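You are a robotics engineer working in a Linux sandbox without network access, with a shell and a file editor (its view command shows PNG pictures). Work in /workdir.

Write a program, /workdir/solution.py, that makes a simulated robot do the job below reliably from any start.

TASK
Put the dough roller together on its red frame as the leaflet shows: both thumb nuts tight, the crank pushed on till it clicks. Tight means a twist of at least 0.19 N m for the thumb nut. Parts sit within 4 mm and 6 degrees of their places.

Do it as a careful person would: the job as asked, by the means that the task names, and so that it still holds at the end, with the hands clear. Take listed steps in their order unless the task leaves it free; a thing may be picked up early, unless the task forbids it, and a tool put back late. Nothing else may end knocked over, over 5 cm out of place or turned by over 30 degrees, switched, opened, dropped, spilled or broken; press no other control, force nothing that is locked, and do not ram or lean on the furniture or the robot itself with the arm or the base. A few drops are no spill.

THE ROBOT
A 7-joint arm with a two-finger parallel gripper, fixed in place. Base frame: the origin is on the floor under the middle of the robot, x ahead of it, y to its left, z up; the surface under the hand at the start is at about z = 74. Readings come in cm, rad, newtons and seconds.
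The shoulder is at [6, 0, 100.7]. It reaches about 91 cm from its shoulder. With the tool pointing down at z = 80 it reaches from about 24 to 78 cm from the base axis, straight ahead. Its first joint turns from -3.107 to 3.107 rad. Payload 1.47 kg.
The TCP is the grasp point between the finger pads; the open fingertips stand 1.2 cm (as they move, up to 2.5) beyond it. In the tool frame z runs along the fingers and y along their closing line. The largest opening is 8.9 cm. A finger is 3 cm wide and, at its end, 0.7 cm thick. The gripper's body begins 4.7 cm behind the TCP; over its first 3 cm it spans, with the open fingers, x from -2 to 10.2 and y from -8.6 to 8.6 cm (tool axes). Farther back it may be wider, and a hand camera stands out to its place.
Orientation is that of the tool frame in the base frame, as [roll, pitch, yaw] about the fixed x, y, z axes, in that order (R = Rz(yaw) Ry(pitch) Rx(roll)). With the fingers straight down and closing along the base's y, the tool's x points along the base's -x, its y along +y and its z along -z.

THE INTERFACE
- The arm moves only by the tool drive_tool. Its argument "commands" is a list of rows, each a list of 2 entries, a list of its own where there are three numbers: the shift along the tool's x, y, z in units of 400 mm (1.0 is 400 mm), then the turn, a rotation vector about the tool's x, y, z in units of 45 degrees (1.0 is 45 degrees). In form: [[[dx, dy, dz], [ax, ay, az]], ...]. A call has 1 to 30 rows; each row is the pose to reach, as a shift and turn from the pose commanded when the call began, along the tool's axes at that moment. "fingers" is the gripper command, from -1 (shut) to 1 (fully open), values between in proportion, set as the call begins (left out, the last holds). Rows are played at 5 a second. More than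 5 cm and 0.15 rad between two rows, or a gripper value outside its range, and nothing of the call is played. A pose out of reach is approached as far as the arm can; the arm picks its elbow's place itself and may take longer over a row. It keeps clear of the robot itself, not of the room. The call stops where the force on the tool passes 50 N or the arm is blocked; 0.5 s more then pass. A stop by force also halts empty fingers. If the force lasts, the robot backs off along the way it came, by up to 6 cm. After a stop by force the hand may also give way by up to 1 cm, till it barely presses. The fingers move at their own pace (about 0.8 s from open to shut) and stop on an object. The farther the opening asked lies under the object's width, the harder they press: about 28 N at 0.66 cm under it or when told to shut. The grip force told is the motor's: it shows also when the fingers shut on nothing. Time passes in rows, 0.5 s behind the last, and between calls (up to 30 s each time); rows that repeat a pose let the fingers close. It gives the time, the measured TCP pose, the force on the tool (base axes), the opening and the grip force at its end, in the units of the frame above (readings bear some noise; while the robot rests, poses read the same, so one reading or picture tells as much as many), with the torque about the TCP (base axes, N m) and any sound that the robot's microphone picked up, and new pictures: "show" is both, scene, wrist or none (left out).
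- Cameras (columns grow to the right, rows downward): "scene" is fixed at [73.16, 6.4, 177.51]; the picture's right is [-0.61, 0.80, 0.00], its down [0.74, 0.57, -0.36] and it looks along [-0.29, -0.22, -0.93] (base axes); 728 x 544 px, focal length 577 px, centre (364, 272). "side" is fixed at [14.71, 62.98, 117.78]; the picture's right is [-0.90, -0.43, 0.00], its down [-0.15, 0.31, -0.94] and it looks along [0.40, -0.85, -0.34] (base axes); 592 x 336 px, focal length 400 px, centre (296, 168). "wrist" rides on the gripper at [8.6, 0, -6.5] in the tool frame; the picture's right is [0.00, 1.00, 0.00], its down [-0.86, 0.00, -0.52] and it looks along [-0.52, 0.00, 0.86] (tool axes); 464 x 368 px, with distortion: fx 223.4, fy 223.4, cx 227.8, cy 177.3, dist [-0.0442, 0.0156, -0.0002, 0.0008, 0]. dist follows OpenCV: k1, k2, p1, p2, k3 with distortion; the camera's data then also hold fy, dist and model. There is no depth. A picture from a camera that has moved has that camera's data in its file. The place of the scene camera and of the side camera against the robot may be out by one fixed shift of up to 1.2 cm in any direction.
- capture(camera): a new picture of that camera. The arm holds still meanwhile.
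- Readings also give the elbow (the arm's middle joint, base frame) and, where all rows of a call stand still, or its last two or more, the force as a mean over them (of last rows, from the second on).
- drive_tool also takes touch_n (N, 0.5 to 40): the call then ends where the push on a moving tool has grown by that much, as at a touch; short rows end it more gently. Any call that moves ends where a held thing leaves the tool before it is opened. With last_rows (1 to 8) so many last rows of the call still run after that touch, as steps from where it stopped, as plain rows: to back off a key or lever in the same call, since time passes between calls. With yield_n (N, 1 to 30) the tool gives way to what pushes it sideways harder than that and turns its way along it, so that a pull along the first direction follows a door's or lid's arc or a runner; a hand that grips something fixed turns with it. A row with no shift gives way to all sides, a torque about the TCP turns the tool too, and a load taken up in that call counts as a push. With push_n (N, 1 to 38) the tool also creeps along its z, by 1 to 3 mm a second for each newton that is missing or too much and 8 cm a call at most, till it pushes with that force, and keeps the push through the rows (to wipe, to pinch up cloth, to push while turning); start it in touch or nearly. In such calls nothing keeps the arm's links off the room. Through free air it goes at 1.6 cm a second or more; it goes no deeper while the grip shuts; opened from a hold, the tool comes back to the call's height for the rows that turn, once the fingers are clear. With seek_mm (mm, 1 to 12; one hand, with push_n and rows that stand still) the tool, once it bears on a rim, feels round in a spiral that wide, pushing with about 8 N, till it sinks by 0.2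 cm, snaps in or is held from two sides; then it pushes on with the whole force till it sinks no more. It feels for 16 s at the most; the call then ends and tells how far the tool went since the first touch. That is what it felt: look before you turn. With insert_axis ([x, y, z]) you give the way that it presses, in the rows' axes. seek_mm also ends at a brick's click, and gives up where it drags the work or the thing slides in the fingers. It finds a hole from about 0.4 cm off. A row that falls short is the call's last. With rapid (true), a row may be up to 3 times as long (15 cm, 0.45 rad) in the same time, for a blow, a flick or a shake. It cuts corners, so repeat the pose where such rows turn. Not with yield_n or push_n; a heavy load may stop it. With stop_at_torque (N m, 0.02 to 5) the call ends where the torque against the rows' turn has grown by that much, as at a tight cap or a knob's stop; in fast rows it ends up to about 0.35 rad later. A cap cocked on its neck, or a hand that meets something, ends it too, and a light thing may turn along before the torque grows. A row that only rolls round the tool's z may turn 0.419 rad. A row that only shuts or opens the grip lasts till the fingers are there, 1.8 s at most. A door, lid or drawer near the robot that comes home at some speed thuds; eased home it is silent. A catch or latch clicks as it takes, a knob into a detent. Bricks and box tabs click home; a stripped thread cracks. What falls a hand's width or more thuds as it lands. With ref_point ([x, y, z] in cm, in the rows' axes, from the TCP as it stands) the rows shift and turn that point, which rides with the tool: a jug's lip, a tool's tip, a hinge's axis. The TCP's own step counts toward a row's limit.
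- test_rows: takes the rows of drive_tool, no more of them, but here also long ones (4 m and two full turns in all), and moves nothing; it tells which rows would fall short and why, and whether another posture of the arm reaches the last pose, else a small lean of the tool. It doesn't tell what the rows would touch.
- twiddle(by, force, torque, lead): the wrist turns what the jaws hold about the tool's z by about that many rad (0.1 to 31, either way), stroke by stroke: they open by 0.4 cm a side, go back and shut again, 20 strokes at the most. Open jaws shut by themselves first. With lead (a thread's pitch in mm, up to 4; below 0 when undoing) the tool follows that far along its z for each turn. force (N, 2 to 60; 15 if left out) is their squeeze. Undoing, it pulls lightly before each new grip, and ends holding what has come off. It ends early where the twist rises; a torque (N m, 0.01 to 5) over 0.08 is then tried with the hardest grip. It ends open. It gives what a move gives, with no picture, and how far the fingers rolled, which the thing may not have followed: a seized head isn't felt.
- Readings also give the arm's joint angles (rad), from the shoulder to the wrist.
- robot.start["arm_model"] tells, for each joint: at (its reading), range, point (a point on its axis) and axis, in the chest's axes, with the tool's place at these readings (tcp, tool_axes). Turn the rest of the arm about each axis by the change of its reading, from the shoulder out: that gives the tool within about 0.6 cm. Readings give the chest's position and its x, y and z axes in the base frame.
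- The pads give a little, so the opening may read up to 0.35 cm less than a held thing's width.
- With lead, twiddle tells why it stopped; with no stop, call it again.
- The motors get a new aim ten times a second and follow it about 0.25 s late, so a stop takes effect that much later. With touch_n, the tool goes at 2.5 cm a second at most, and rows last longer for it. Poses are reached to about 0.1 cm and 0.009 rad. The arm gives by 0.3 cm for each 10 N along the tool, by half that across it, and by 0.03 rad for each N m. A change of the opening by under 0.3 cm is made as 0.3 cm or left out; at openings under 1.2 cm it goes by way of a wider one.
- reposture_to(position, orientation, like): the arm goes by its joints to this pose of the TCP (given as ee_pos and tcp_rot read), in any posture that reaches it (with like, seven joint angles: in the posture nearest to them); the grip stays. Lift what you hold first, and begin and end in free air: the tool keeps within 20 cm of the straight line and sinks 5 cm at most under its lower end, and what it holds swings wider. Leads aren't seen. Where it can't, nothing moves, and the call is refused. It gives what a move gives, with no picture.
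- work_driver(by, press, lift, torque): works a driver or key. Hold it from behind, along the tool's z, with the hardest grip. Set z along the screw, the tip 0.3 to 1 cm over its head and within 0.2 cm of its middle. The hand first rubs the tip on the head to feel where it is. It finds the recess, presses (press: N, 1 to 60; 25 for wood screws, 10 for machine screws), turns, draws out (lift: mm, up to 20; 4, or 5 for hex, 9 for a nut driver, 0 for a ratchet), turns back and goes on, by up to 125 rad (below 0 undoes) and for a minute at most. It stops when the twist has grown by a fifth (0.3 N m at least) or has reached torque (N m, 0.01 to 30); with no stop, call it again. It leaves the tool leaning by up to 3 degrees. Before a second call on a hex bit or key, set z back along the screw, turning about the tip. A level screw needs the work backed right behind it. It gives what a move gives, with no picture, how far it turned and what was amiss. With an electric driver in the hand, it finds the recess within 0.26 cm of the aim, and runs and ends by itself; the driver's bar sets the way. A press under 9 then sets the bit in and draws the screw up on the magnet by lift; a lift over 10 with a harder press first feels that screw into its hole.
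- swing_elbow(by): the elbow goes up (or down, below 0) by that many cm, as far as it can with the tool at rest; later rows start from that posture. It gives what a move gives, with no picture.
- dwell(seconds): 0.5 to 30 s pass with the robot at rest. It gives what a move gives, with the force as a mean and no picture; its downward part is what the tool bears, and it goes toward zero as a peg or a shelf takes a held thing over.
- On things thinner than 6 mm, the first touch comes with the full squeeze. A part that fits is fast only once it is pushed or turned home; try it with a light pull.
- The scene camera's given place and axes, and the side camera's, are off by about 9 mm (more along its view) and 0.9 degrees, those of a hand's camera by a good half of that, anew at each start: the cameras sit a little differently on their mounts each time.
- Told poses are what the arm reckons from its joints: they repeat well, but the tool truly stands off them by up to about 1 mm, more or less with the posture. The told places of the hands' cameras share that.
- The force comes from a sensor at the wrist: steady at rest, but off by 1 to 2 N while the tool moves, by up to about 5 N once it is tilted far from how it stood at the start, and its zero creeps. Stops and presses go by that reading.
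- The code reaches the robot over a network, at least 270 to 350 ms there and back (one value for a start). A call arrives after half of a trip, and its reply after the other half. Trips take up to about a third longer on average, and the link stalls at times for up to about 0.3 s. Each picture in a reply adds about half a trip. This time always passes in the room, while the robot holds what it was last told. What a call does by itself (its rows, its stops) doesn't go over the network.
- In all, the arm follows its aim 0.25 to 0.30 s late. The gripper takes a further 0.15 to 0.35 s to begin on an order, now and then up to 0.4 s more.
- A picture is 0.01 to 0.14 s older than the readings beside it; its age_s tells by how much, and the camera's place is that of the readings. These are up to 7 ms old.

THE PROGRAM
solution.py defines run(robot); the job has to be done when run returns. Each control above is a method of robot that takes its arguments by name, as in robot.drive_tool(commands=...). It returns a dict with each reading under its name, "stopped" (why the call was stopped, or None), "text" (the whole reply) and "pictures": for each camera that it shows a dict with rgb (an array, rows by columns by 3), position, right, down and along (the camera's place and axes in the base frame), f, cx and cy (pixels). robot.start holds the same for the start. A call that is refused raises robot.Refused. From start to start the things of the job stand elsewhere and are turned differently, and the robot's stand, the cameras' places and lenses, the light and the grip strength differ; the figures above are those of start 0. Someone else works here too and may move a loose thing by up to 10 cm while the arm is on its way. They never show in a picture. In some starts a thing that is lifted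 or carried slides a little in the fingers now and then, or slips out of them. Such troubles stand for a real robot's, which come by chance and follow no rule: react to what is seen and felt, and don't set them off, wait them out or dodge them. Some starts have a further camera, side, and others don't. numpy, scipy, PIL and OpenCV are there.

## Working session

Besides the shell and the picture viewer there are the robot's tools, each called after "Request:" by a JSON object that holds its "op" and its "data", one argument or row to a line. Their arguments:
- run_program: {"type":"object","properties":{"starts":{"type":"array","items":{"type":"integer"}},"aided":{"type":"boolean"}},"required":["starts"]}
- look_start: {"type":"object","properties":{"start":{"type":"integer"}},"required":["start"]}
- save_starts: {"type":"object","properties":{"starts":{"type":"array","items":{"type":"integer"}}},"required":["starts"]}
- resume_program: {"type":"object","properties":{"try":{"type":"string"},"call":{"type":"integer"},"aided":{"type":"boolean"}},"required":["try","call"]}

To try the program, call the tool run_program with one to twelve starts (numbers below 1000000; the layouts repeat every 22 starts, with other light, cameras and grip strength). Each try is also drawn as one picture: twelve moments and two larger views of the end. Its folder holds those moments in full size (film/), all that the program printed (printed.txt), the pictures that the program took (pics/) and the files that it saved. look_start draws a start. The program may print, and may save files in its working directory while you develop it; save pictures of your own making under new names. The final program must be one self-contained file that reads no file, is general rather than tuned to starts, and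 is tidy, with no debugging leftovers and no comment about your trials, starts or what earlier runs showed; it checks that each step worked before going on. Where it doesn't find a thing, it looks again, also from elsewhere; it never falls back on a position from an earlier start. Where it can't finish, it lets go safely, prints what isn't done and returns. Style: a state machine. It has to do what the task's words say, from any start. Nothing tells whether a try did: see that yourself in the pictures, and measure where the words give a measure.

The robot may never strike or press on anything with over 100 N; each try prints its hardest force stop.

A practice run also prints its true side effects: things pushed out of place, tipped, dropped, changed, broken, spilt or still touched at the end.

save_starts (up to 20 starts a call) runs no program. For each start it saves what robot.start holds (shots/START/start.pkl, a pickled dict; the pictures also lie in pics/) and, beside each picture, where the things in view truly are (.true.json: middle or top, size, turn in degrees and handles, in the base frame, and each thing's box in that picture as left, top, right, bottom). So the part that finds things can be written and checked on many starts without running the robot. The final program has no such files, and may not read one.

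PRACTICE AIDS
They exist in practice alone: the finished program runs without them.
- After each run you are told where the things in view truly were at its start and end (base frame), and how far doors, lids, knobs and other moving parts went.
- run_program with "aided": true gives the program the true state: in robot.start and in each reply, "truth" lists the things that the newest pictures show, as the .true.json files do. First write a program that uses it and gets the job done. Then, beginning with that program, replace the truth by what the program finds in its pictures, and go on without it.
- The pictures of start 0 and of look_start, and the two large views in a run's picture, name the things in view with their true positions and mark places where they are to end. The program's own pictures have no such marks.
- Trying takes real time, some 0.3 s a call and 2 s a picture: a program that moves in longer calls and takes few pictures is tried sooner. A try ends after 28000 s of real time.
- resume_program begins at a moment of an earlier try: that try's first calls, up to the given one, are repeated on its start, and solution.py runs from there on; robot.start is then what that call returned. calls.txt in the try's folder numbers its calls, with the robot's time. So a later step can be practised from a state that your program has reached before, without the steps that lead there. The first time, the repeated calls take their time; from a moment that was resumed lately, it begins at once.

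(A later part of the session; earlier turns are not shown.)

View /workdir/tmp/sc0.png

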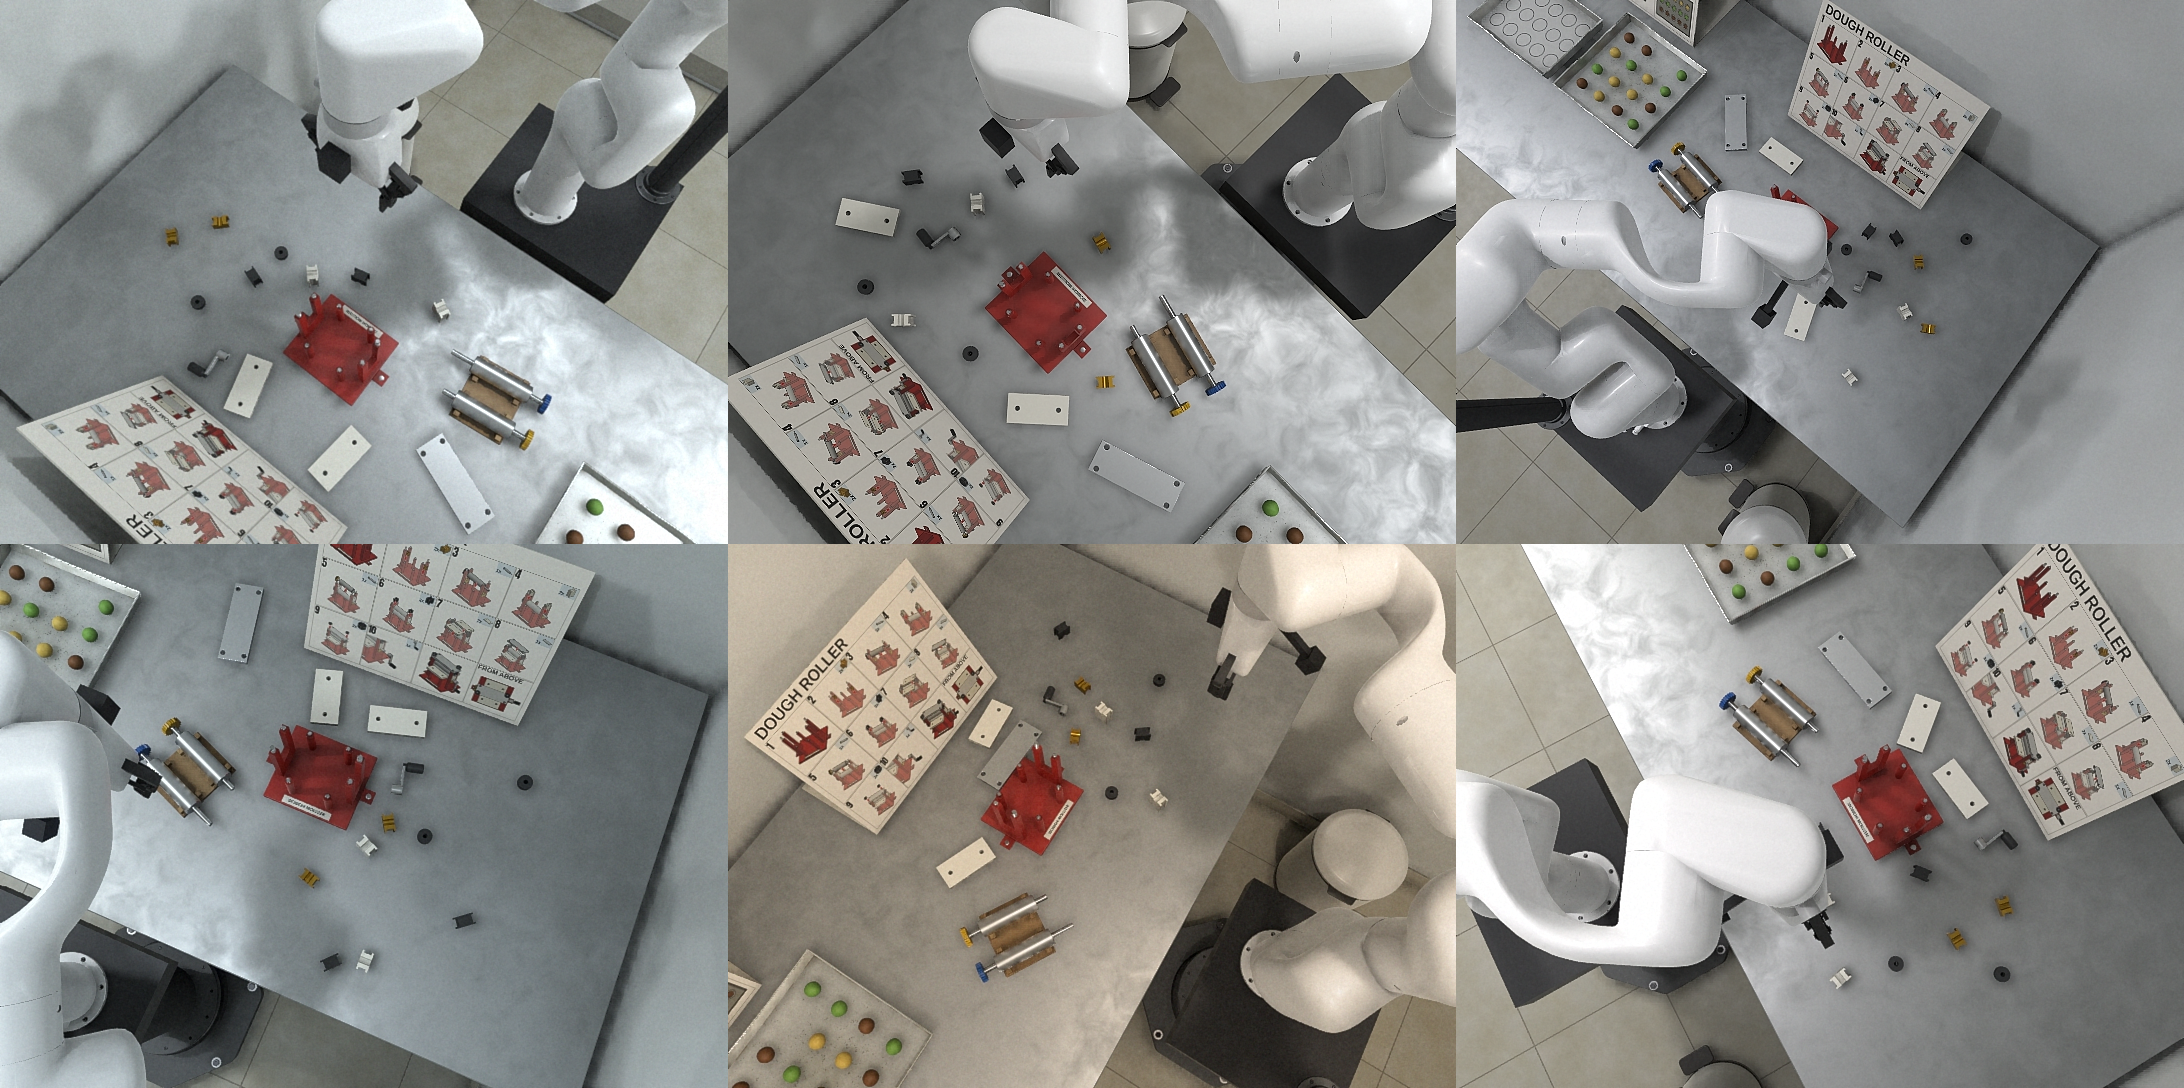

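View /workdir/tmp/w0.png

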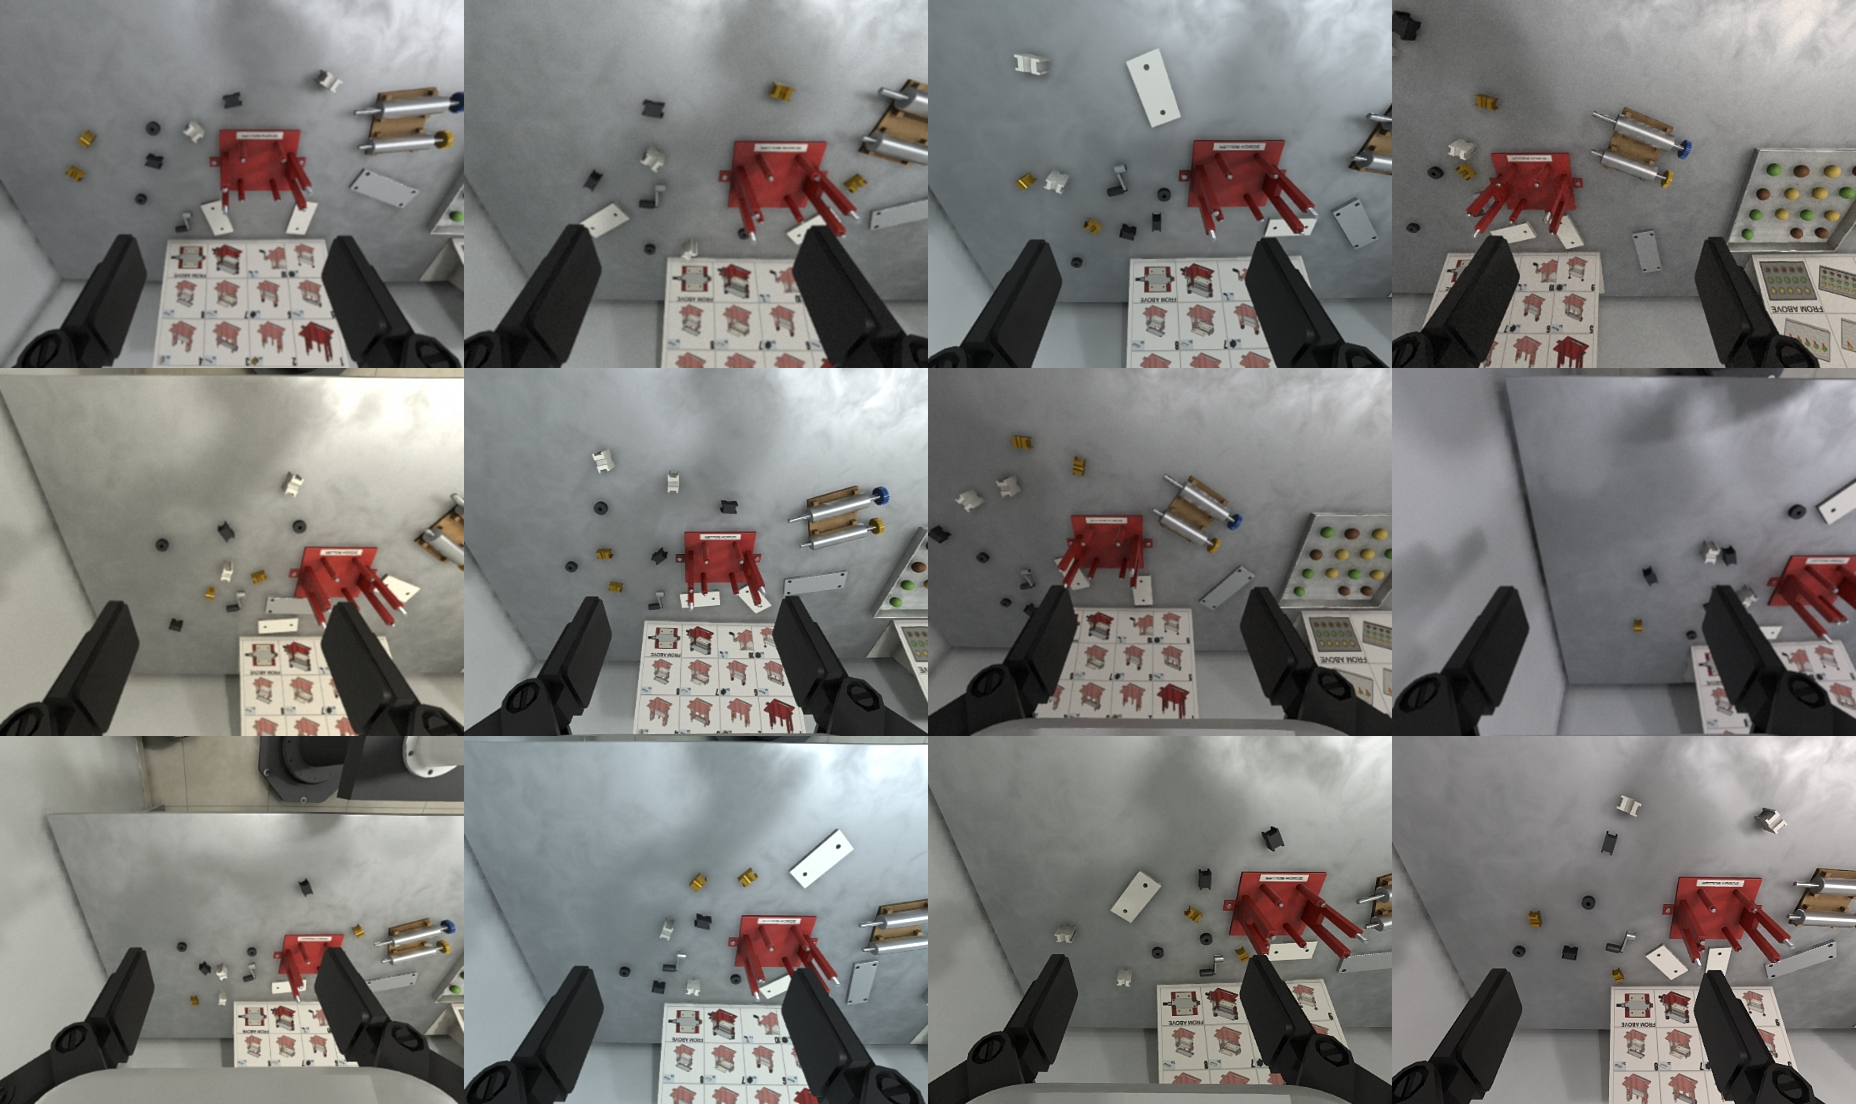

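```bash
cd /workdir; cat > tmp/st.py <<'E'
import pickle, json, numpy as np, cv2, collections
from scipy.spatial.transform import Rotation as Rot
D=collections.defaultdict(list)
for s in range(22):
    seen=[]
    for c in ['scene','wrist','side']:
        for t in json.load(open(f'shots/{s}/pics/000_{c}.true.json'))['things']:
            key=(t['name'],tuple(t['centre']))
            if key in seen: continue
            seen.append(key); D[t['name']].append((s,t))
    d=pickle.load(open(f'shots/{s}/start.pkl','rb'))
    R=Rot.from_euler('xyz',d['tcp_rot']).as_matrix(); w=d['pictures']['wrist']
    print(s,len(seen),np.round(R.T@(w['position']-d['ee_pos']),2),np.round(R.T@w['along'],3),np.round(R.T@w['right'],3))
for n,l in D.items():
    c=np.array([t['centre'] for s,t in l])
    print(n,len(l),c.min(0),c.max(0),'r',np.hypot(c[:,0],c[:,1]).min().round(1),np.hypot(c[:,0],c[:,1]).max().round(1),set(tuple(t['size']) for s,t in l),set(t['tilt'] for s,t in l),set(k for s,t in l for k in t))
    print('   yaw',[int(t['yaw']) for s,t in l])
for s,t in D['crank']: print(s,t)
E
python3 tmp/st.py
python3 - <<'E'
import cv2,numpy as np,pickle
ims=[cv2.resize(pickle.load(open(f'/workdir/shots/{s}/start.pkl','rb'))['pictures']['scene']['rgb'],(546,408),interpolation=cv2.INTER_AREA) for s in range(6,22)]
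cv2.imwrite('/workdir/tmp/a.png',np.vstack([np.hstack(ims[i:i+4]) for i in range(0,16,4)])[...,::-1])
E
```

```text
0 14 [ 8.64  0.13 -6.51] [-0.515 -0.001  0.857] [-0.001  1.     0.   ]
1 14 [ 8.62 -0.12 -6.47] [-0.517  0.     0.856] [0.001 1.    0.   ]
2 14 [ 8.57  0.11 -6.46] [-0.517 -0.     0.856] [0.002 1.    0.001]
3 15 [ 8.72  0.1  -6.46] [-0.516  0.002  0.857] [ 0.     1.    -0.002]
4 14 [ 8.8  -0.03 -6.46] [-0.516 -0.001  0.857] [-0.  1.  0.]
5 14 [ 8.71  0.13 -6.46] [-0.516  0.001  0.857] [ 0.     1.    -0.001]
6 15 [ 8.69  0.11 -6.48] [-0.516 -0.     0.857] [0.001 1.    0.001]
7 14 [ 8.49  0.   -6.5 ] [-0.517  0.002  0.856] [ 0.001  1.    -0.001]
8 14 [ 8.5   0.   -6.45] [-0.516  0.     0.856] [-0.001  1.    -0.001]
9 14 [ 8.73 -0.04 -6.46] [-0.517 -0.001  0.856] [-0.002  1.     0.   ]
10 14 [ 8.49 -0.06 -6.48] [-0.516 -0.     0.857] [0.002 1.    0.001]
11 14 [ 8.69  0.14 -6.47] [-0.518  0.002  0.855] [ 0.002  1.    -0.001]
12 14 [ 8.52 -0.08 -6.47] [-0.518  0.001  0.855] [ 0.001  1.    -0.   ]
13 14 [ 8.75  0.13 -6.47] [-0.518  0.     0.856] [-0.001  1.    -0.001]
14 16 [ 8.7  -0.07 -6.47] [-0.518  0.     0.856] [-0.     1.    -0.001]
15 14 [ 8.74  0.07 -6.49] [-0.516  0.003  0.856] [ 0.002  1.    -0.002]
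16 14 [ 8.75  0.06 -6.47] [-0.516  0.001  0.857] [-0.     1.    -0.001]
17 14 [ 8.67  0.17 -6.49] [-0.515 -0.001  0.857] [-0.001  1.     0.001]
18 14 [ 8.66 -0.15 -6.46] [-0.517  0.001  0.856] [ 0.     1.    -0.001]
19 14 [ 8.53 -0.05 -6.45] [-0.516  0.002  0.856] [ 0.002  1.    -0.   ]
20 15 [ 8.76  0.07 -6.48] [-0.515 -0.002  0.857] [0.    1.    0.002]
21 14 [ 8.46 -0.01 -6.5 ] [-0.517  0.001  0.856] [ 0.001  1.    -0.001]
brass bearing block 44 [ 33.5 -53.7  74.9] [75.  35.6 74.9] r 35.8 88.7 {(1.9, 3.2, 1.8)} {0} {'tilt', 'name', 'size', 'box', 'yaw', 'foot_top_z', 'centre'}
   yaw [139, -135, 49, -15, -150, 133, 165, 122, 76, -156, -179, -13, 75, 174, 91, 84, -54, -79, 43, 50, -34, 124, -67, -90, -107, -31, 163, 157, -167, 117, -96, 129, 61, 91, 161, 74, -39, -14, 92, -120, 164, -89, -149, 98]
spacer block 44 [ 29.4 -51.3  75.7] [79.6 42.6 75.7] r 39.1 86.0 {(1.9, 3.2, 3.5)} {0} {'tilt', 'name', 'size', 'box', 'yaw', 'foot_top_z', 'centre'}
   yaw [152, -47, 46, 141, -26, -12, -88, 156, 77, -109, 100, 87, -86, -57, -96, 54, 115, 80, -10, 70, 177, -8, 142, 157, -105, -159, 53, -153, 6, -74, -20, 175, 65, -5, 164, -170, 46, 32, 165, -96, 49, -89, 153, -71]
top block 44 [ 27.1 -56.   75.2] [82.5 51.2 75.2] r 39.3 88.4 {(1.9, 3.2, 2.4)} {0} {'tilt', 'name', 'size', 'box', 'yaw', 'foot_top_z', 'centre'}
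   yaw [163, -168, 54, 170, 89, 160, 39, 47, -20, 125, -3, -141, 129, 120, -72, -60, 126, -62, -14, 167, -87, -56, -108, -12, 20, -46, 51, 136, -19, 37, 53, 178, 4, 78, -40, 98, -46, 21, -161, 57, 78, 141, 91, 108]
long-axled roller 22 [25.4 -1.2 76.4] [60.3 54.3 76.4] r 42.1 62.3 {(3.4, 3.4, 18.7)} {90} {'tilt', 'name', 'size', 'box', 'yaw', 'foot_top_z', 'centre'}
   yaw [6, -15, -10, -22, -32, 18, -32, -6, 19, 11, 21, -3, -27, -7, -23, -30, 19, -34, -11, -25, -1, 5]
short-axled roller 22 [31.7 -3.  76.4] [67.2 57.5 76.4] r 48.9 69.4 {(3.4, 3.4, 16.7)} {90} {'tilt', 'name', 'size', 'box', 'yaw', 'foot_top_z', 'centre'}
   yaw [6, -15, -10, -22, -32, 18, -32, -6, 19, 11, 21, -3, -27, -7, -23, -30, 19, -34, -11, -25, -1, 5]
feed board 44 [ 35.7 -52.6  74.5] [82.4 54.5 74.5] r 35.7 90.8 {(10.4, 5.0, 1.0)} {0} {'tilt', 'name', 'size', 'box', 'yaw', 'foot_top_z', 'centre'}
   yaw [173, -162, -47, 124, -89, -160, -162, -73, 67, -84, -141, -84, 3, -164, -43, 90, -76, -82, -52, 139, -86, -37, -175, 42, -113, 101, -1, -130, 142, -90, -63, -21, -158, -155, 5, 133, 130, -78, -15, 38, -86, -158, -4, -106]
top plate 22 [ 40.3 -10.4  74.5] [77.3 63.3 74.5] r 44.1 77.3 {(15.6, 5.4, 1.0)} {0} {'tilt', 'name', 'size', 'box', 'yaw', 'foot_top_z', 'centre'}
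   yaw [69, 109, -138, 13, 89, -81, -36, -47, 105, 13, -83, 119, 113, -127, -77, -2, -49, 77, 109, 90, 103, 92]
crank 22 [ 56.3 -45.1  74.9] [74.  37.1 74.9] r 59.9 81.9 {(6.2, 1.8, 5.2)} {90} {'tilt', 'name', 'size', 'box', 'yaw', 'foot_top_z', 'centre'}
   yaw [9, -5, 16, 15, 10, 8, 16, 27, 22, -5, 6, -15, 4, -1, 11, -2, 32, 16, 31, -9, -5, 11]
thumb nut 44 [ 37.  -57.3  74.7] [86.7 26.8 74.7] r 37.0 90.7 {(2.6, 2.5, 1.5)} {0} {'tilt', 'name', 'size', 'box', 'yaw', 'foot_top_z', 'centre'}
   yaw [36, -180, -27, -170, 90, -135, 105, -38, -31, -128, -160, 179, -74, -138, 123, 144, -32, -84, 143, -162, -17, -15, -83, -156, 177, 114, 122, 96, -85, -149, 49, -33, -78, 58, 108, -154, -28, -158, 78, 12, 100, -84, -151, 23]
roller rest 4 [44.5 -2.1 75. ] [48.  20.3 75. ] r 45.9 51.7 {(10.0, 12.4, 2.0)} {0} {'tilt', 'name', 'size', 'box', 'yaw', 'foot_top_z', 'centre'}
   yaw [-112, -122, -113, -91]
chilled dough ball 1 [51.7 36.4 75.6] [51.7 36.4 75.6] r 63.2 63.2 {(2.7, 2.7, 2.5)} {0} {'tilt', 'name', 'size', 'yaw', 'foot_top_z', 'centre'}
   yaw [-108]
0 {'name': 'crank', 'centre': [72.5, -31.0, 74.9], 'size': [6.2, 1.8, 5.2], 'yaw': 9.0, 'tilt': 90, 'foot_top_z': [74.0, 75.8], 'box': [187, 349, 230, 378]}
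1 {'name': 'crank', 'centre': [59.9, -41.5, 74.9], 'size': [6.2, 1.8, 5.2], 'yaw': -5.0, 'tilt': 90, 'foot_top_z': [74.0, 75.8], 'box': [188, 227, 234, 250]}
2 {'name': 'crank', 'centre': [56.3, -20.4, 74.9], 'size': [6.2, 1.8, 5.2], 'yaw': 16.0, 'tilt': 90, 'foot_top_z': [74.0, 75.8], 'box': [397, 271, 427, 294]}
3 {'name': 'crank', 'centre': [61.4, -37.9, 74.9], 'size': [6.2, 1.8, 5.2], 'yaw': 15.0, 'tilt': 90, 'foot_top_z': [74.0, 75.8], 'box': [391, 218, 424, 251]}
4 {'name': 'crank', 'centre': [69.2, -26.0, 74.9], 'size': [6.2, 1.8, 5.2], 'yaw': 10.0, 'tilt': 90, 'foot_top_z': [74.0, 75.8], 'box': [315, 142, 341, 173]}
5 {'name': 'crank', 'centre': [74.0, -29.4, 74.9], 'size': [6.2, 1.8, 5.2], 'yaw': 8.0, 'tilt': 90, 'foot_top_z': [74.0, 75.8], 'box': [517, 285, 562, 307]}
6 {'name': 'crank', 'centre': [66.7, -21.9, 74.9], 'size': [6.2, 1.8, 5.2], 'yaw': 16.0, 'tilt': 90, 'foot_top_z': [74.0, 75.8], 'box': [508, 263, 548, 289]}
7 {'name': 'crank', 'centre': [59.9, -21.0, 74.9], 'size': [6.2, 1.8, 5.2], 'yaw': 27.0, 'tilt': 90, 'foot_top_z': [74.0, 75.8], 'box': [458, 259, 484, 300]}
8 {'name': 'crank', 'centre': [62.0, -30.3, 74.9], 'size': [6.2, 1.8, 5.2], 'yaw': 22.0, 'tilt': 90, 'foot_top_z': [74.0, 75.8], 'box': [482, 216, 512, 262]}
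9 {'name': 'crank', 'centre': [66.4, -31.2, 74.9], 'size': [6.2, 1.8, 5.2], 'yaw': -5.0, 'tilt': 90, 'foot_top_z': [74.0, 75.8], 'box': [333, 118, 359, 157]}
10 {'name': 'crank', 'centre': [71.7, -19.4, 74.9], 'size': [6.2, 1.8, 5.2], 'yaw': 6.0, 'tilt': 90, 'foot_top_z': [74.0, 75.8], 'box': [363, 178, 382, 214]}
11 {'name': 'crank', 'centre': [63.7, -32.3, 74.9], 'size': [6.2, 1.8, 5.2], 'yaw': -15.0, 'tilt': 90, 'foot_top_z': [74.0, 75.8], 'box': [382, 175, 401, 210]}
12 {'name': 'crank', 'centre': [59.1, -17.5, 74.9], 'size': [6.2, 1.8, 5.2], 'yaw': 4.0, 'tilt': 90, 'foot_top_z': [74.0, 75.8], 'box': [457, 267, 495, 292]}
13 {'name': 'crank', 'centre': [66.3, -17.1, 74.9], 'size': [6.2, 1.8, 5.2], 'yaw': -1.0, 'tilt': 90, 'foot_top_z': [74.0, 75.8], 'box': [479, 260, 523, 286]}
14 {'name': 'crank', 'centre': [59.9, -27.7, 74.9], 'size': [6.2, 1.8, 5.2], 'yaw': 11.0, 'tilt': 90, 'foot_top_z': [74.0, 75.8], 'box': [398, 266, 437, 292]}
15 {'name': 'crank', 'centre': [67.6, -20.6, 74.9], 'size': [6.2, 1.8, 5.2], 'yaw': -2.0, 'tilt': 90, 'foot_top_z': [74.0, 75.8], 'box': [390, 157, 406, 187]}
16 {'name': 'crank', 'centre': [73.0, 37.1, 74.9], 'size': [6.2, 1.8, 5.2], 'yaw': 32.0, 'tilt': 90, 'foot_top_z': [74.0, 75.8], 'box': [361, 141, 383, 175]}
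17 {'name': 'crank', 'centre': [61.1, -45.1, 74.9], 'size': [6.2, 1.8, 5.2], 'yaw': 16.0, 'tilt': 90, 'foot_top_z': [74.0, 75.8], 'box': [371, 143, 394, 173]}
18 {'name': 'crank', 'centre': [63.9, -37.3, 74.9], 'size': [6.2, 1.8, 5.2], 'yaw': 31.0, 'tilt': 90, 'foot_top_z': [74.0, 75.8], 'box': [410, 166, 432, 196]}
19 {'name': 'crank', 'centre': [66.4, -35.5, 74.9], 'size': [6.2, 1.8, 5.2], 'yaw': -9.0, 'tilt': 90, 'foot_top_z': [74.0, 75.8], 'box': [445, 187, 468, 221]}
20 {'name': 'crank', 'centre': [71.3, -29.7, 74.9], 'size': [6.2, 1.8, 5.2], 'yaw': -5.0, 'tilt': 90, 'foot_top_z': [74.0, 75.8], 'box': [423, 226, 469, 253]}
21 {'name': 'crank', 'centre': [73.5, -26.5, 74.9], 'size': [6.2, 1.8, 5.2], 'yaw': 11.0, 'tilt': 90, 'foot_top_z': [74.0, 75.8], 'box': [507, 183, 534, 228]}
```

View /workdir/tmp/a.png

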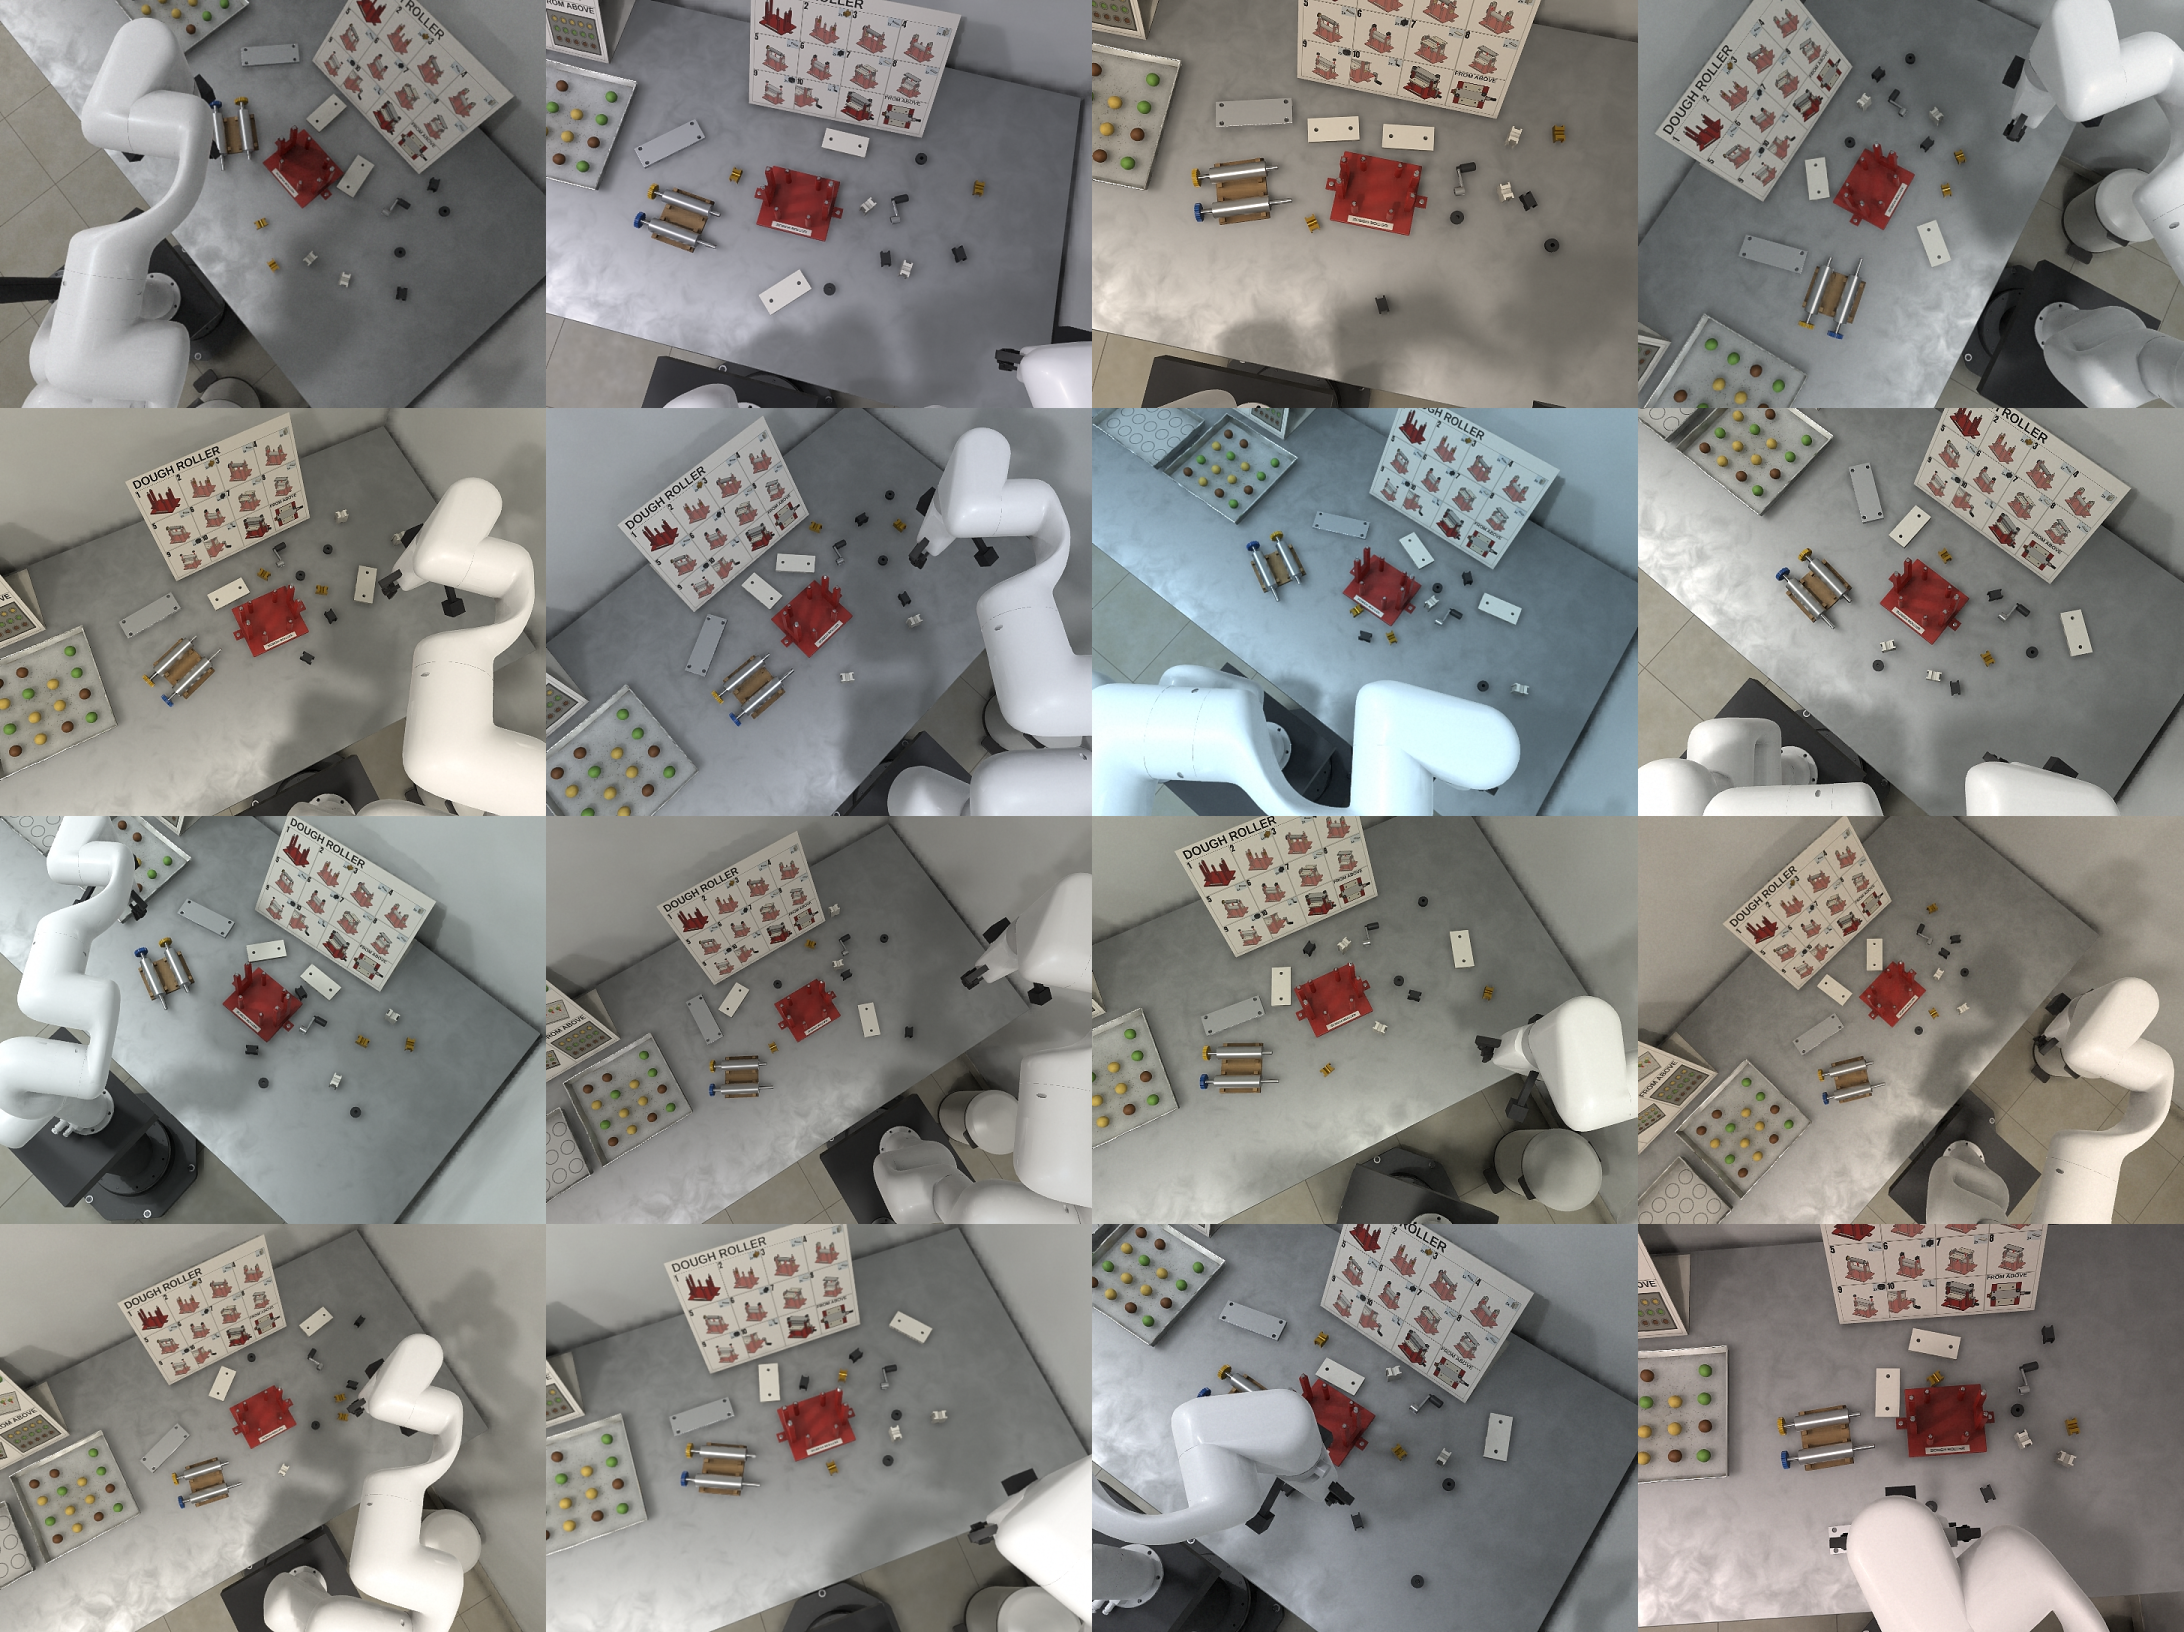

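```bash
cd /workdir; cat > tmp/lib0.py <<'E'
import numpy as np, pickle
from scipy.spatial.transform import Rotation as Rot
def pose(r): return np.array(r['ee_pos'],float), Rot.from_euler('xyz',r['tcp_rot']).as_matrix()
def down(yaw=0.,tilt=0.,az=0.):
    R=Rot.from_euler('z',yaw,degrees=True).as_matrix()@np.diag([-1.,1,-1])
    a=np.radians(az)
    return Rot.from_rotvec(np.radians(tilt)*np.array([np.sin(a),-np.cos(a),0])).as_matrix()@R
class Arm:
    def __init__(s,robot):
        s.robot=robot; s.r=robot.start; s.p,s.R=pose(s.r); s.log=[]
    def go(s,p,R=None,step=4.,astep=.12,**kw):
        p=np.array(p,float); R=s.R if R is None else R
        while True:
            d=s.R.T@(p-s.p); rv=Rot.from_matrix(s.R.T@R).as_rotvec()
            n=int(max(1,np.ceil(np.linalg.norm(d)/step),np.ceil(np.linalg.norm(rv)/astep)))
            m=min(n,30)
            rows=[[list(d*k/n/40),list(rv*k/n/(np.pi/4))] for k in range(1,m+1)]
            s.r=s.robot.drive_tool(commands=rows,**kw)
            s.p=s.p+s.R@d*m/n; s.R=s.R@Rot.from_rotvec(rv*m/n).as_matrix()
            mp,mR=pose(s.r)
            if s.r['stopped'] or np.linalg.norm(mp-s.p)>1:
                print('STOP',s.r['text']); s.p,s.R=mp,mR; return s.r
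            if m==n: return s.r
    def snap(s,cam='wrist'):
        r=s.robot.capture(camera=cam); s.log.append(r); return r
E
cat tmp/lib0.py > solution.py; cat >> solution.py <<'E'
def run(robot):
    a=Arm(robot)
    r=a.go([52,-14,108],down(0,25)); print(r['text'])
    r=a.snap(); print(r['text'], r.keys())
    for y in (-4,-14,-24):
        for x,z in ((76,104),(72,96)):
            a.go([x,y,z],down(0,25)); print(a.r['text']); a.snap()
    a.go([60,-14,105],down(0,0))
    a.snap('scene');a.snap('side')
    print(robot.test_rows(commands=[[[-0.7,0,0.7],[0,0,0]]]))
    pickle.dump(a.log,open('log.pkl','wb'))
E
python3 - <<'E'
import cv2,numpy as np,pickle
d=pickle.load(open('/workdir/shots/3/start.pkl','rb'))
a=d['pictures']['scene']['rgb'][0:200,290:610]
d=pickle.load(open('/workdir/shots/19/start.pkl','rb'))
b=d['pictures']['scene']['rgb'][0:200,150:470]
cv2.imwrite('/workdir/tmp/a.png',cv2.resize(np.vstack([a,b]),None,fx=3.5,fy=3.5,interpolation=cv2.INTER_CUBIC)[...,::-1])
E
```

```text
(no output)
```

Request:
{"op": "run_program", "data": {
  "starts": [0],
  "aided": true
}}

```text
start 0: the program ran to its end; ended at 19 s after 18 calls; force stops 0; side effects: none; picture: runs/004_start0/film.png
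truly, at the start (base frame, cm): brass bearing block middle [58.5, -53.7, 74.9], turned 139.0 degrees; brass bearing block middle [50.3, -48.3, 74.9], turned -135.0 degrees; spacer block middle [39.3, -2.8, 75.7], turned 152.0 degrees; spacer block middle [48.3, -26.1, 75.7], turned -47.0 degrees; top block middle [55.1, -35.1, 75.2], turned 163.0 degrees; top block middle [42.8, -18.9, 75.2], turned -168.0 degrees; long-axled roller middle [43.5, 12.4, 76.4], turned 6.0 degrees; short-axled roller middle [50.4, 14.1, 76.4], turned 6.0 degrees; feed board middle [71.0, -1.7, 74.5], turned 173.0 degrees; feed board middle [71.3, -22.3, 74.5], turned -162.0 degrees; top plate middle [62.4, 16.0, 74.5], turned 69.0 degrees; crank middle [72.5, -31.0, 74.9], turned 9.0 degrees; thumb nut middle [65.3, -40.2, 74.7], turned 36.0 degrees; thumb nut middle [48.1, -34.3, 74.7], turned -180.0 degrees
truly, at the end (base frame, cm): brass bearing block middle [58.5, -53.7, 74.9], turned 139.0 degrees; brass bearing block middle [50.3, -48.3, 74.9], turned -135.0 degrees; spacer block middle [39.3, -2.8, 75.7], turned 152.0 degrees; spacer block middle [48.3, -26.1, 75.7], turned -47.0 degrees; top block middle [55.1, -35.1, 75.2], turned 163.0 degrees; top block middle [42.8, -18.9, 75.2], turned -168.0 degrees; long-axled roller middle [43.5, 12.4, 76.4], turned 6.0 degrees; short-axled roller middle [50.4, 14.1, 76.4], turned 6.0 degrees; feed board middle [71.0, -1.7, 74.5], turned 173.0 degrees; feed board middle [71.3, -22.3, 74.5], turned -162.0 degrees; top plate middle [62.4, 16.0, 74.5], turned 69.0 degrees; crank middle [72.5, -31.0, 74.9], turned 9.0 degrees; thumb nut middle [65.3, -40.2, 74.7], turned 36.0 degrees; thumb nut middle [48.1, -34.3, 74.7], turned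 -180.0 degrees; leaflet middle [88.7, -14.9, 87.3], turned -89.0 degrees; roller rest middle [47.1, 13.3, 75.0], turned -84.0 degrees
0, 0.0, 1.0]]
{'stopped': None, 'text': 'would fall short: row 1 (row 1: the arm is stretched; short by 17.2 cm and 0.0 rad; no clear posture reaches the last pose from here)', 'would fall short': 'row 1 (row 1: the arm is stretched; short by 17.2 cm and 0.0 rad; no clear posture reaches the last pose from here)', 'truth': [{'name': 'brass bearing block', 'centre': [58.5, -53.7, 74.9], 'size': [1.9, 3.2, 1.8], 'yaw': 139.0, 'tilt': 0, 'foot_top_z': [74.0, 75.8]}, {'name': 'brass bearing block', 'centre': [50.3, -48.3, 74.9], 'size': [1.9, 3.2, 1.8], 'yaw': -135.0, 'tilt': 0, 'foot_top_z': [74.0, 75.8]}, {'name': 'spacer block', 'centre': [39.3, -2.8, 75.7], 'size': [1.9, 3.2, 3.5], 'yaw': 152.0, 'tilt': 0, 'foot_top_z': [74.0, 77.5]}, {'name': 'spacer block', 'centre': [48.3, -26.1, 75.7], 'size': [1.9, 3.2, 3.5], 'yaw': -47.0, 'tilt': 0, 'foot_top_z': [74.0, 77.5]}, {'name': 'top block', 'centre': [55.1, -35.1, 75.2], 'size': [1.9, 3.2, 2.4], 'yaw': 163.0, 'tilt': 0, 'foot_top_z': [74.0, 76.4]}, {'name': 'top block', 'centre': [42.8, -18.9, 75.2], 'size': [1.9, 3.2, 2.4], 'yaw': -168.0, 'tilt': 0, 'foot_top_z': [74.0, 76.4]}, {'name': 'long-axled roller', 'centre': [43.5, 12.4, 76.4], 'size': [3.4, 3.4, 18.7], 'yaw': 6.0, 'tilt': 90, 'foot_top_z': [74.6, 78.2]}, {'name': 'short-axled roller', 'centre': [50.4, 14.1, 76.4], 'size': [3.4, 3.4, 16.7], 'yaw': 6.0, 'tilt': 90, 'foot_top_z': [74.6, 78.2]}, {'name': 'feed board', 'centre': [71.0, -1.7, 74.5], 'size': [10.4, 5.0, 1.0], 'yaw': 173.0, 'tilt': 0, 'foot_top_z': [74.0, 75.0]}, {'name': 'feed board', 'centre': [71.3, -22.3, 74.5], 'size': [10.4, 5.0, 1.0], 'yaw': -162.0, 'tilt': 0, 'foot_top_z':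 [74.0, 75.0]}, {'name': 'top plate', 'centre': [62.4, 16.0, 74.5], 'size': [15.6, 5.4, 1.0], 'yaw': 69.0, 'tilt': 0, 'foot_top_z': [74.0, 75.0]}, {'name': 'crank', 'centre': [72.5, -31.0, 74.9], 'size': [6.2, 1.8, 5.2], 'yaw': 9.0, 'tilt': 90, 'foot_top_z': [74.0, 75.8]}, {'name': 'thumb nut', 'centre': [65.3, -40.2, 74.7], 'size': [2.6, 2.5, 1.5], 'yaw': 36.0, 'tilt': 0, 'foot_top_z': [74.0, 75.5]}, {'name': 'thumb nut', 'centre': [48.1, -34.3, 74.7], 'size': [2.6, 2.5, 1.5], 'yaw': -180.0, 'tilt': 0, 'foot_top_z': [74.0, 75.5]}, {'name': 'leaflet', 'centre': [88.7, -14.9, 87.3], 'size': [42.0, 19.3, 26.5], 'yaw': -89.0, 'tilt': 0, 'foot_top_z': [74.0, 100.5]}, {'name': 'roller rest', 'centre': [47.1, 13.3, 75.0], 'size': [10.0, 12.4, 2.0], 'yaw': -84.0, 'tilt': 0, 'foot_top_z': [74.0, 76.0]}], 'pictures': {}}
```

```bash
cd /workdir; ls runs/004_start0 runs/004_start0/pics; head -c 3500 runs/004_start0/printed.txt; cat runs/004_start0/calls.txt | cut -c1-200; cat > tmp/mont.py <<'E'
import sys,glob,cv2,numpy as np
def mont(ims,cols,sc=1.,out='/workdir/tmp/a.png'):
    ims=[cv2.resize(i,None,fx=sc,fy=sc,interpolation=cv2.INTER_CUBIC if sc>1 else cv2.INTER_AREA) for i in ims]
    h=max(i.shape[0] for i in ims);w=max(i.shape[1] for i in ims)
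    ims=[np.pad(i,((0,h-i.shape[0]),(0,w-i.shape[1]),(0,0))) for i in ims]
    while len(ims)%cols: ims.append(ims[0]*0)
    cv2.imwrite(out,np.vstack([np.hstack(ims[i:i+cols]) for i in range(0,len(ims),cols)]))
if __name__=='__main__':
    fs=[f for a in sys.argv[3:] for f in sorted(glob.glob(a))]
    ims=[]
    for f in fs:
        i=cv2.imread(f); cv2.putText(i,f.split('/')[-1][:-4],(3,12),0,.4,(0,255,255),1); ims.append(i)
    mont(ims,int(sys.argv[1]),float(sys.argv[2]))
E
python3 tmp/mont.py 3 1.3 'runs/004_start0/pics/*wrist.png'
```

```text
runs/004_start0:
calls.txt
film
film.png
log.pkl
pics
printed.txt
solution.py

runs/004_start0/pics:
000_scene.json
000_scene.png
000_side.json
000_side.png
000_wrist.json
000_wrist.png
002_wrist.json
002_wrist.png
004_wrist.json
004_wrist.png
007_wrist.json
007_wrist.png
009_wrist.json
009_wrist.png
011_wrist.json
011_wrist.png
014_wrist.json
014_wrist.png
016_wrist.json
016_wrist.png
018_scene.json
018_scene.png
019_side.json
019_side.png
t: 1.6
ee_pos: [51.93, -14.1, 108.05]
tcp_rot: [3.141, 0.431, -3.141]
contact_force: [0.4, 0.3, 0.5]
torque: [-0.03, 0.07, -0.02]
opening: 8.88
grasp_force: 0.1
joint angles: [-0.614, -0.309, 0.23, 2.166, 0.293, 0.894, 2.62]
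elbow: [3.4, 3.31, 130.2]
joints allow a turn about the tool's z of: [0.524, -6.283]
chest position: [-0.0, 0.01, 100.7]
chest axes: [[1.0, 0.0, 0.0], [0.0, 1.0, 0.0], [0.0, 0.0, 1.0]]
taken dict_keys(['stopped', 'text', 'taken', 'truth', 'pictures'])
t: 4.5
ee_pos: [76.08, -3.95, 103.91]
tcp_rot: [3.141, 0.431, -3.14]
contact_force: [0.5, 0.1, 0.3]
torque: [-0.02, 0.08, 0.0]
opening: 8.88
grasp_force: 0.1
joint angles: [-0.065, 0.468, 0.0, 1.365, 0.037, 0.88, 3.06]
elbow: [23.8, -1.09, 124.51]
joints allow a turn about the tool's z of: [0.0, -6.283]
chest position: [0.01, 0.01, 100.7]
chest axes: [[1.0, 0.0001, 0.0], [-0.0001, 1.0, 0.0], [0.0, 0.0, 1.0]]
t: 6.5
ee_pos: [71.92, -4.03, 96.1]
tcp_rot: [-3.141, 0.436, -3.14]
contact_force: [0.2, -0.1, 0.5]
torque: [0.01, 0.07, 0.0]
opening: 8.88
grasp_force: 0.1
joint angles: [-0.059, 0.367, -0.009, 1.742, 0.058, 0.599, 3.033]
elbow: [21.39, -0.99, 126.21]
joints allow a turn about the tool's z of: [0.524, -6.283]
chest position: [-0.0, 0.01, 100.7]
chest axes: [[1.0, 0.0, 0.0], [0.0, 1.0, 0.0], [0.0, 0.0, 1.0]]
t: 8.7
ee_pos: [75.96, -14.07, 103.85]
tcp_rot: [3.14, 0.431, -3.14]
contact_force: [0.4, 0.3, 0.4]
torque: [-0.04, 0.08, -0.01]
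opening: 8.88
grasp_force: 0.1
joint angles: [-0.204, 0.525, -0.028, 1.272, 0.138, 0.927, 2.855]
elbow: [24.81, -4.0, 123.39]
joints allow a turn about the tool's z of: [0.175, -6.283]
chest position: [-0.0, 0.01, 100.7]
chest axes: [[1.0, 0.0, 0.0], [0.0, 1.0, 0.0], [0.0, 0.0, 1.0]]
t: 10.7
ee_pos: [71.96, -14.08, 96.02]
tcp_rot: [-3.142, 0.435, -3.14]
contact_force: [0.4, -0.1, 0.3]
torque: [0.01, 0.08, 0.02]
opening: 8.88
grasp_force: 0.1
joint angles: [-0.208, 0.419, -0.026, 1.66, 0.182, 0.646, 2.787]
elbow: [22.3, -3.6, 125.3]
joints allow a turn about the tool's z of: [0.349, -6.283]
chest position: [-0.0, 0.01, 100.7]
chest axes: [[1.0, 0.0, 0.0], [0.0, 1.0, 0.0], [0.0, 0.0, 1.0]]
t: 12.9
ee_pos: [75.98, -24.0, 103.94]
tcp_rot: [3.14, 0.431, -3.14]
contact_force: [0.5, 0.1, 0.5]
torque: [-0.01, 0.09, 0.01]
opening: 8.88
grasp_force: 0.1
joint angles: [-0.368, 0.672, -0.007, 1.031, 0.185, 1.04, 2.705]
elbow: [26.81, -8.09, 120.38]
joints allow a turn about the tool's z of: [0.349, -6.109]
chest position: [-0.0, 0.01, 100.7]
chest axes: [[1.0, -0.0001, 0.0], [0.0001, 1.0, 0.0], [0.0, 0.0, 1.0]]
t: 14.9
ee_pos: [71.92, -24.03, 95.97]
tcp_rot: [-3.142, 0.435, -3.14]
contact_force: [0.6, -0.1, 0.4]
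torque: [0.02, 0.11, 0.01]
opening: 8.88
grasp_force: 0.1
joint angles: [-0.384, 0.527, -0.002, 1.489, 0.243, 0.735, 2.606]
elbow: [23.89, -7.2, 123.4]
joints allow a turn about the tool's z of: [0.524, -6.283]
chest position: [-0.0, 0.01, 100.7]
chest axes: [[1.0, 0.0, 0.0], [0.0, 1.0, 0.0], [0.0, 0.0, 1.0]]
{'stopped': None, 'text': 'would fall short: row 1 (row 1: the arm is stretched; short by 17.2 cm and 0.0 rad; no clear posture reaches the last pose from here)', 'would fall short': 'row 1 (row 1: the arm is stretched; short by 17.2 cm and 0.0 rad; no clear posture reaches the last pose from here)', 'truth': [{'name': 'brass bearing block', 'centre': [58.5, -53.7, 74.9], 'size': [1.9, 3.2, 1.8], 'yaw': 139.0, 'tilt': 0, 'foot_top_z': [74.0, 75.8]}, {'name': 'brass bearing block', 'centre': [50.3, -48.3, 74.9], 'size': [1.9, 3.2, 1.81 1.6 s drive_tool
2 1.9 s capture
3 4.5 s drive_tool
4 4.8 s capture
5 6.5 s drive_tool
6 6.8 s capture
7 8.7 s drive_tool
8 9.0 s capture
9 10.7 s drive_tool
10 11.0 s capture
11 12.9 s drive_tool
12 13.2 s capture
13 14.9 s drive_tool
14 15.3 s capture
15 17.6 s drive_tool
16 17.9 s capture
17 18.4 s capture
18 18.9 s test_rows
```

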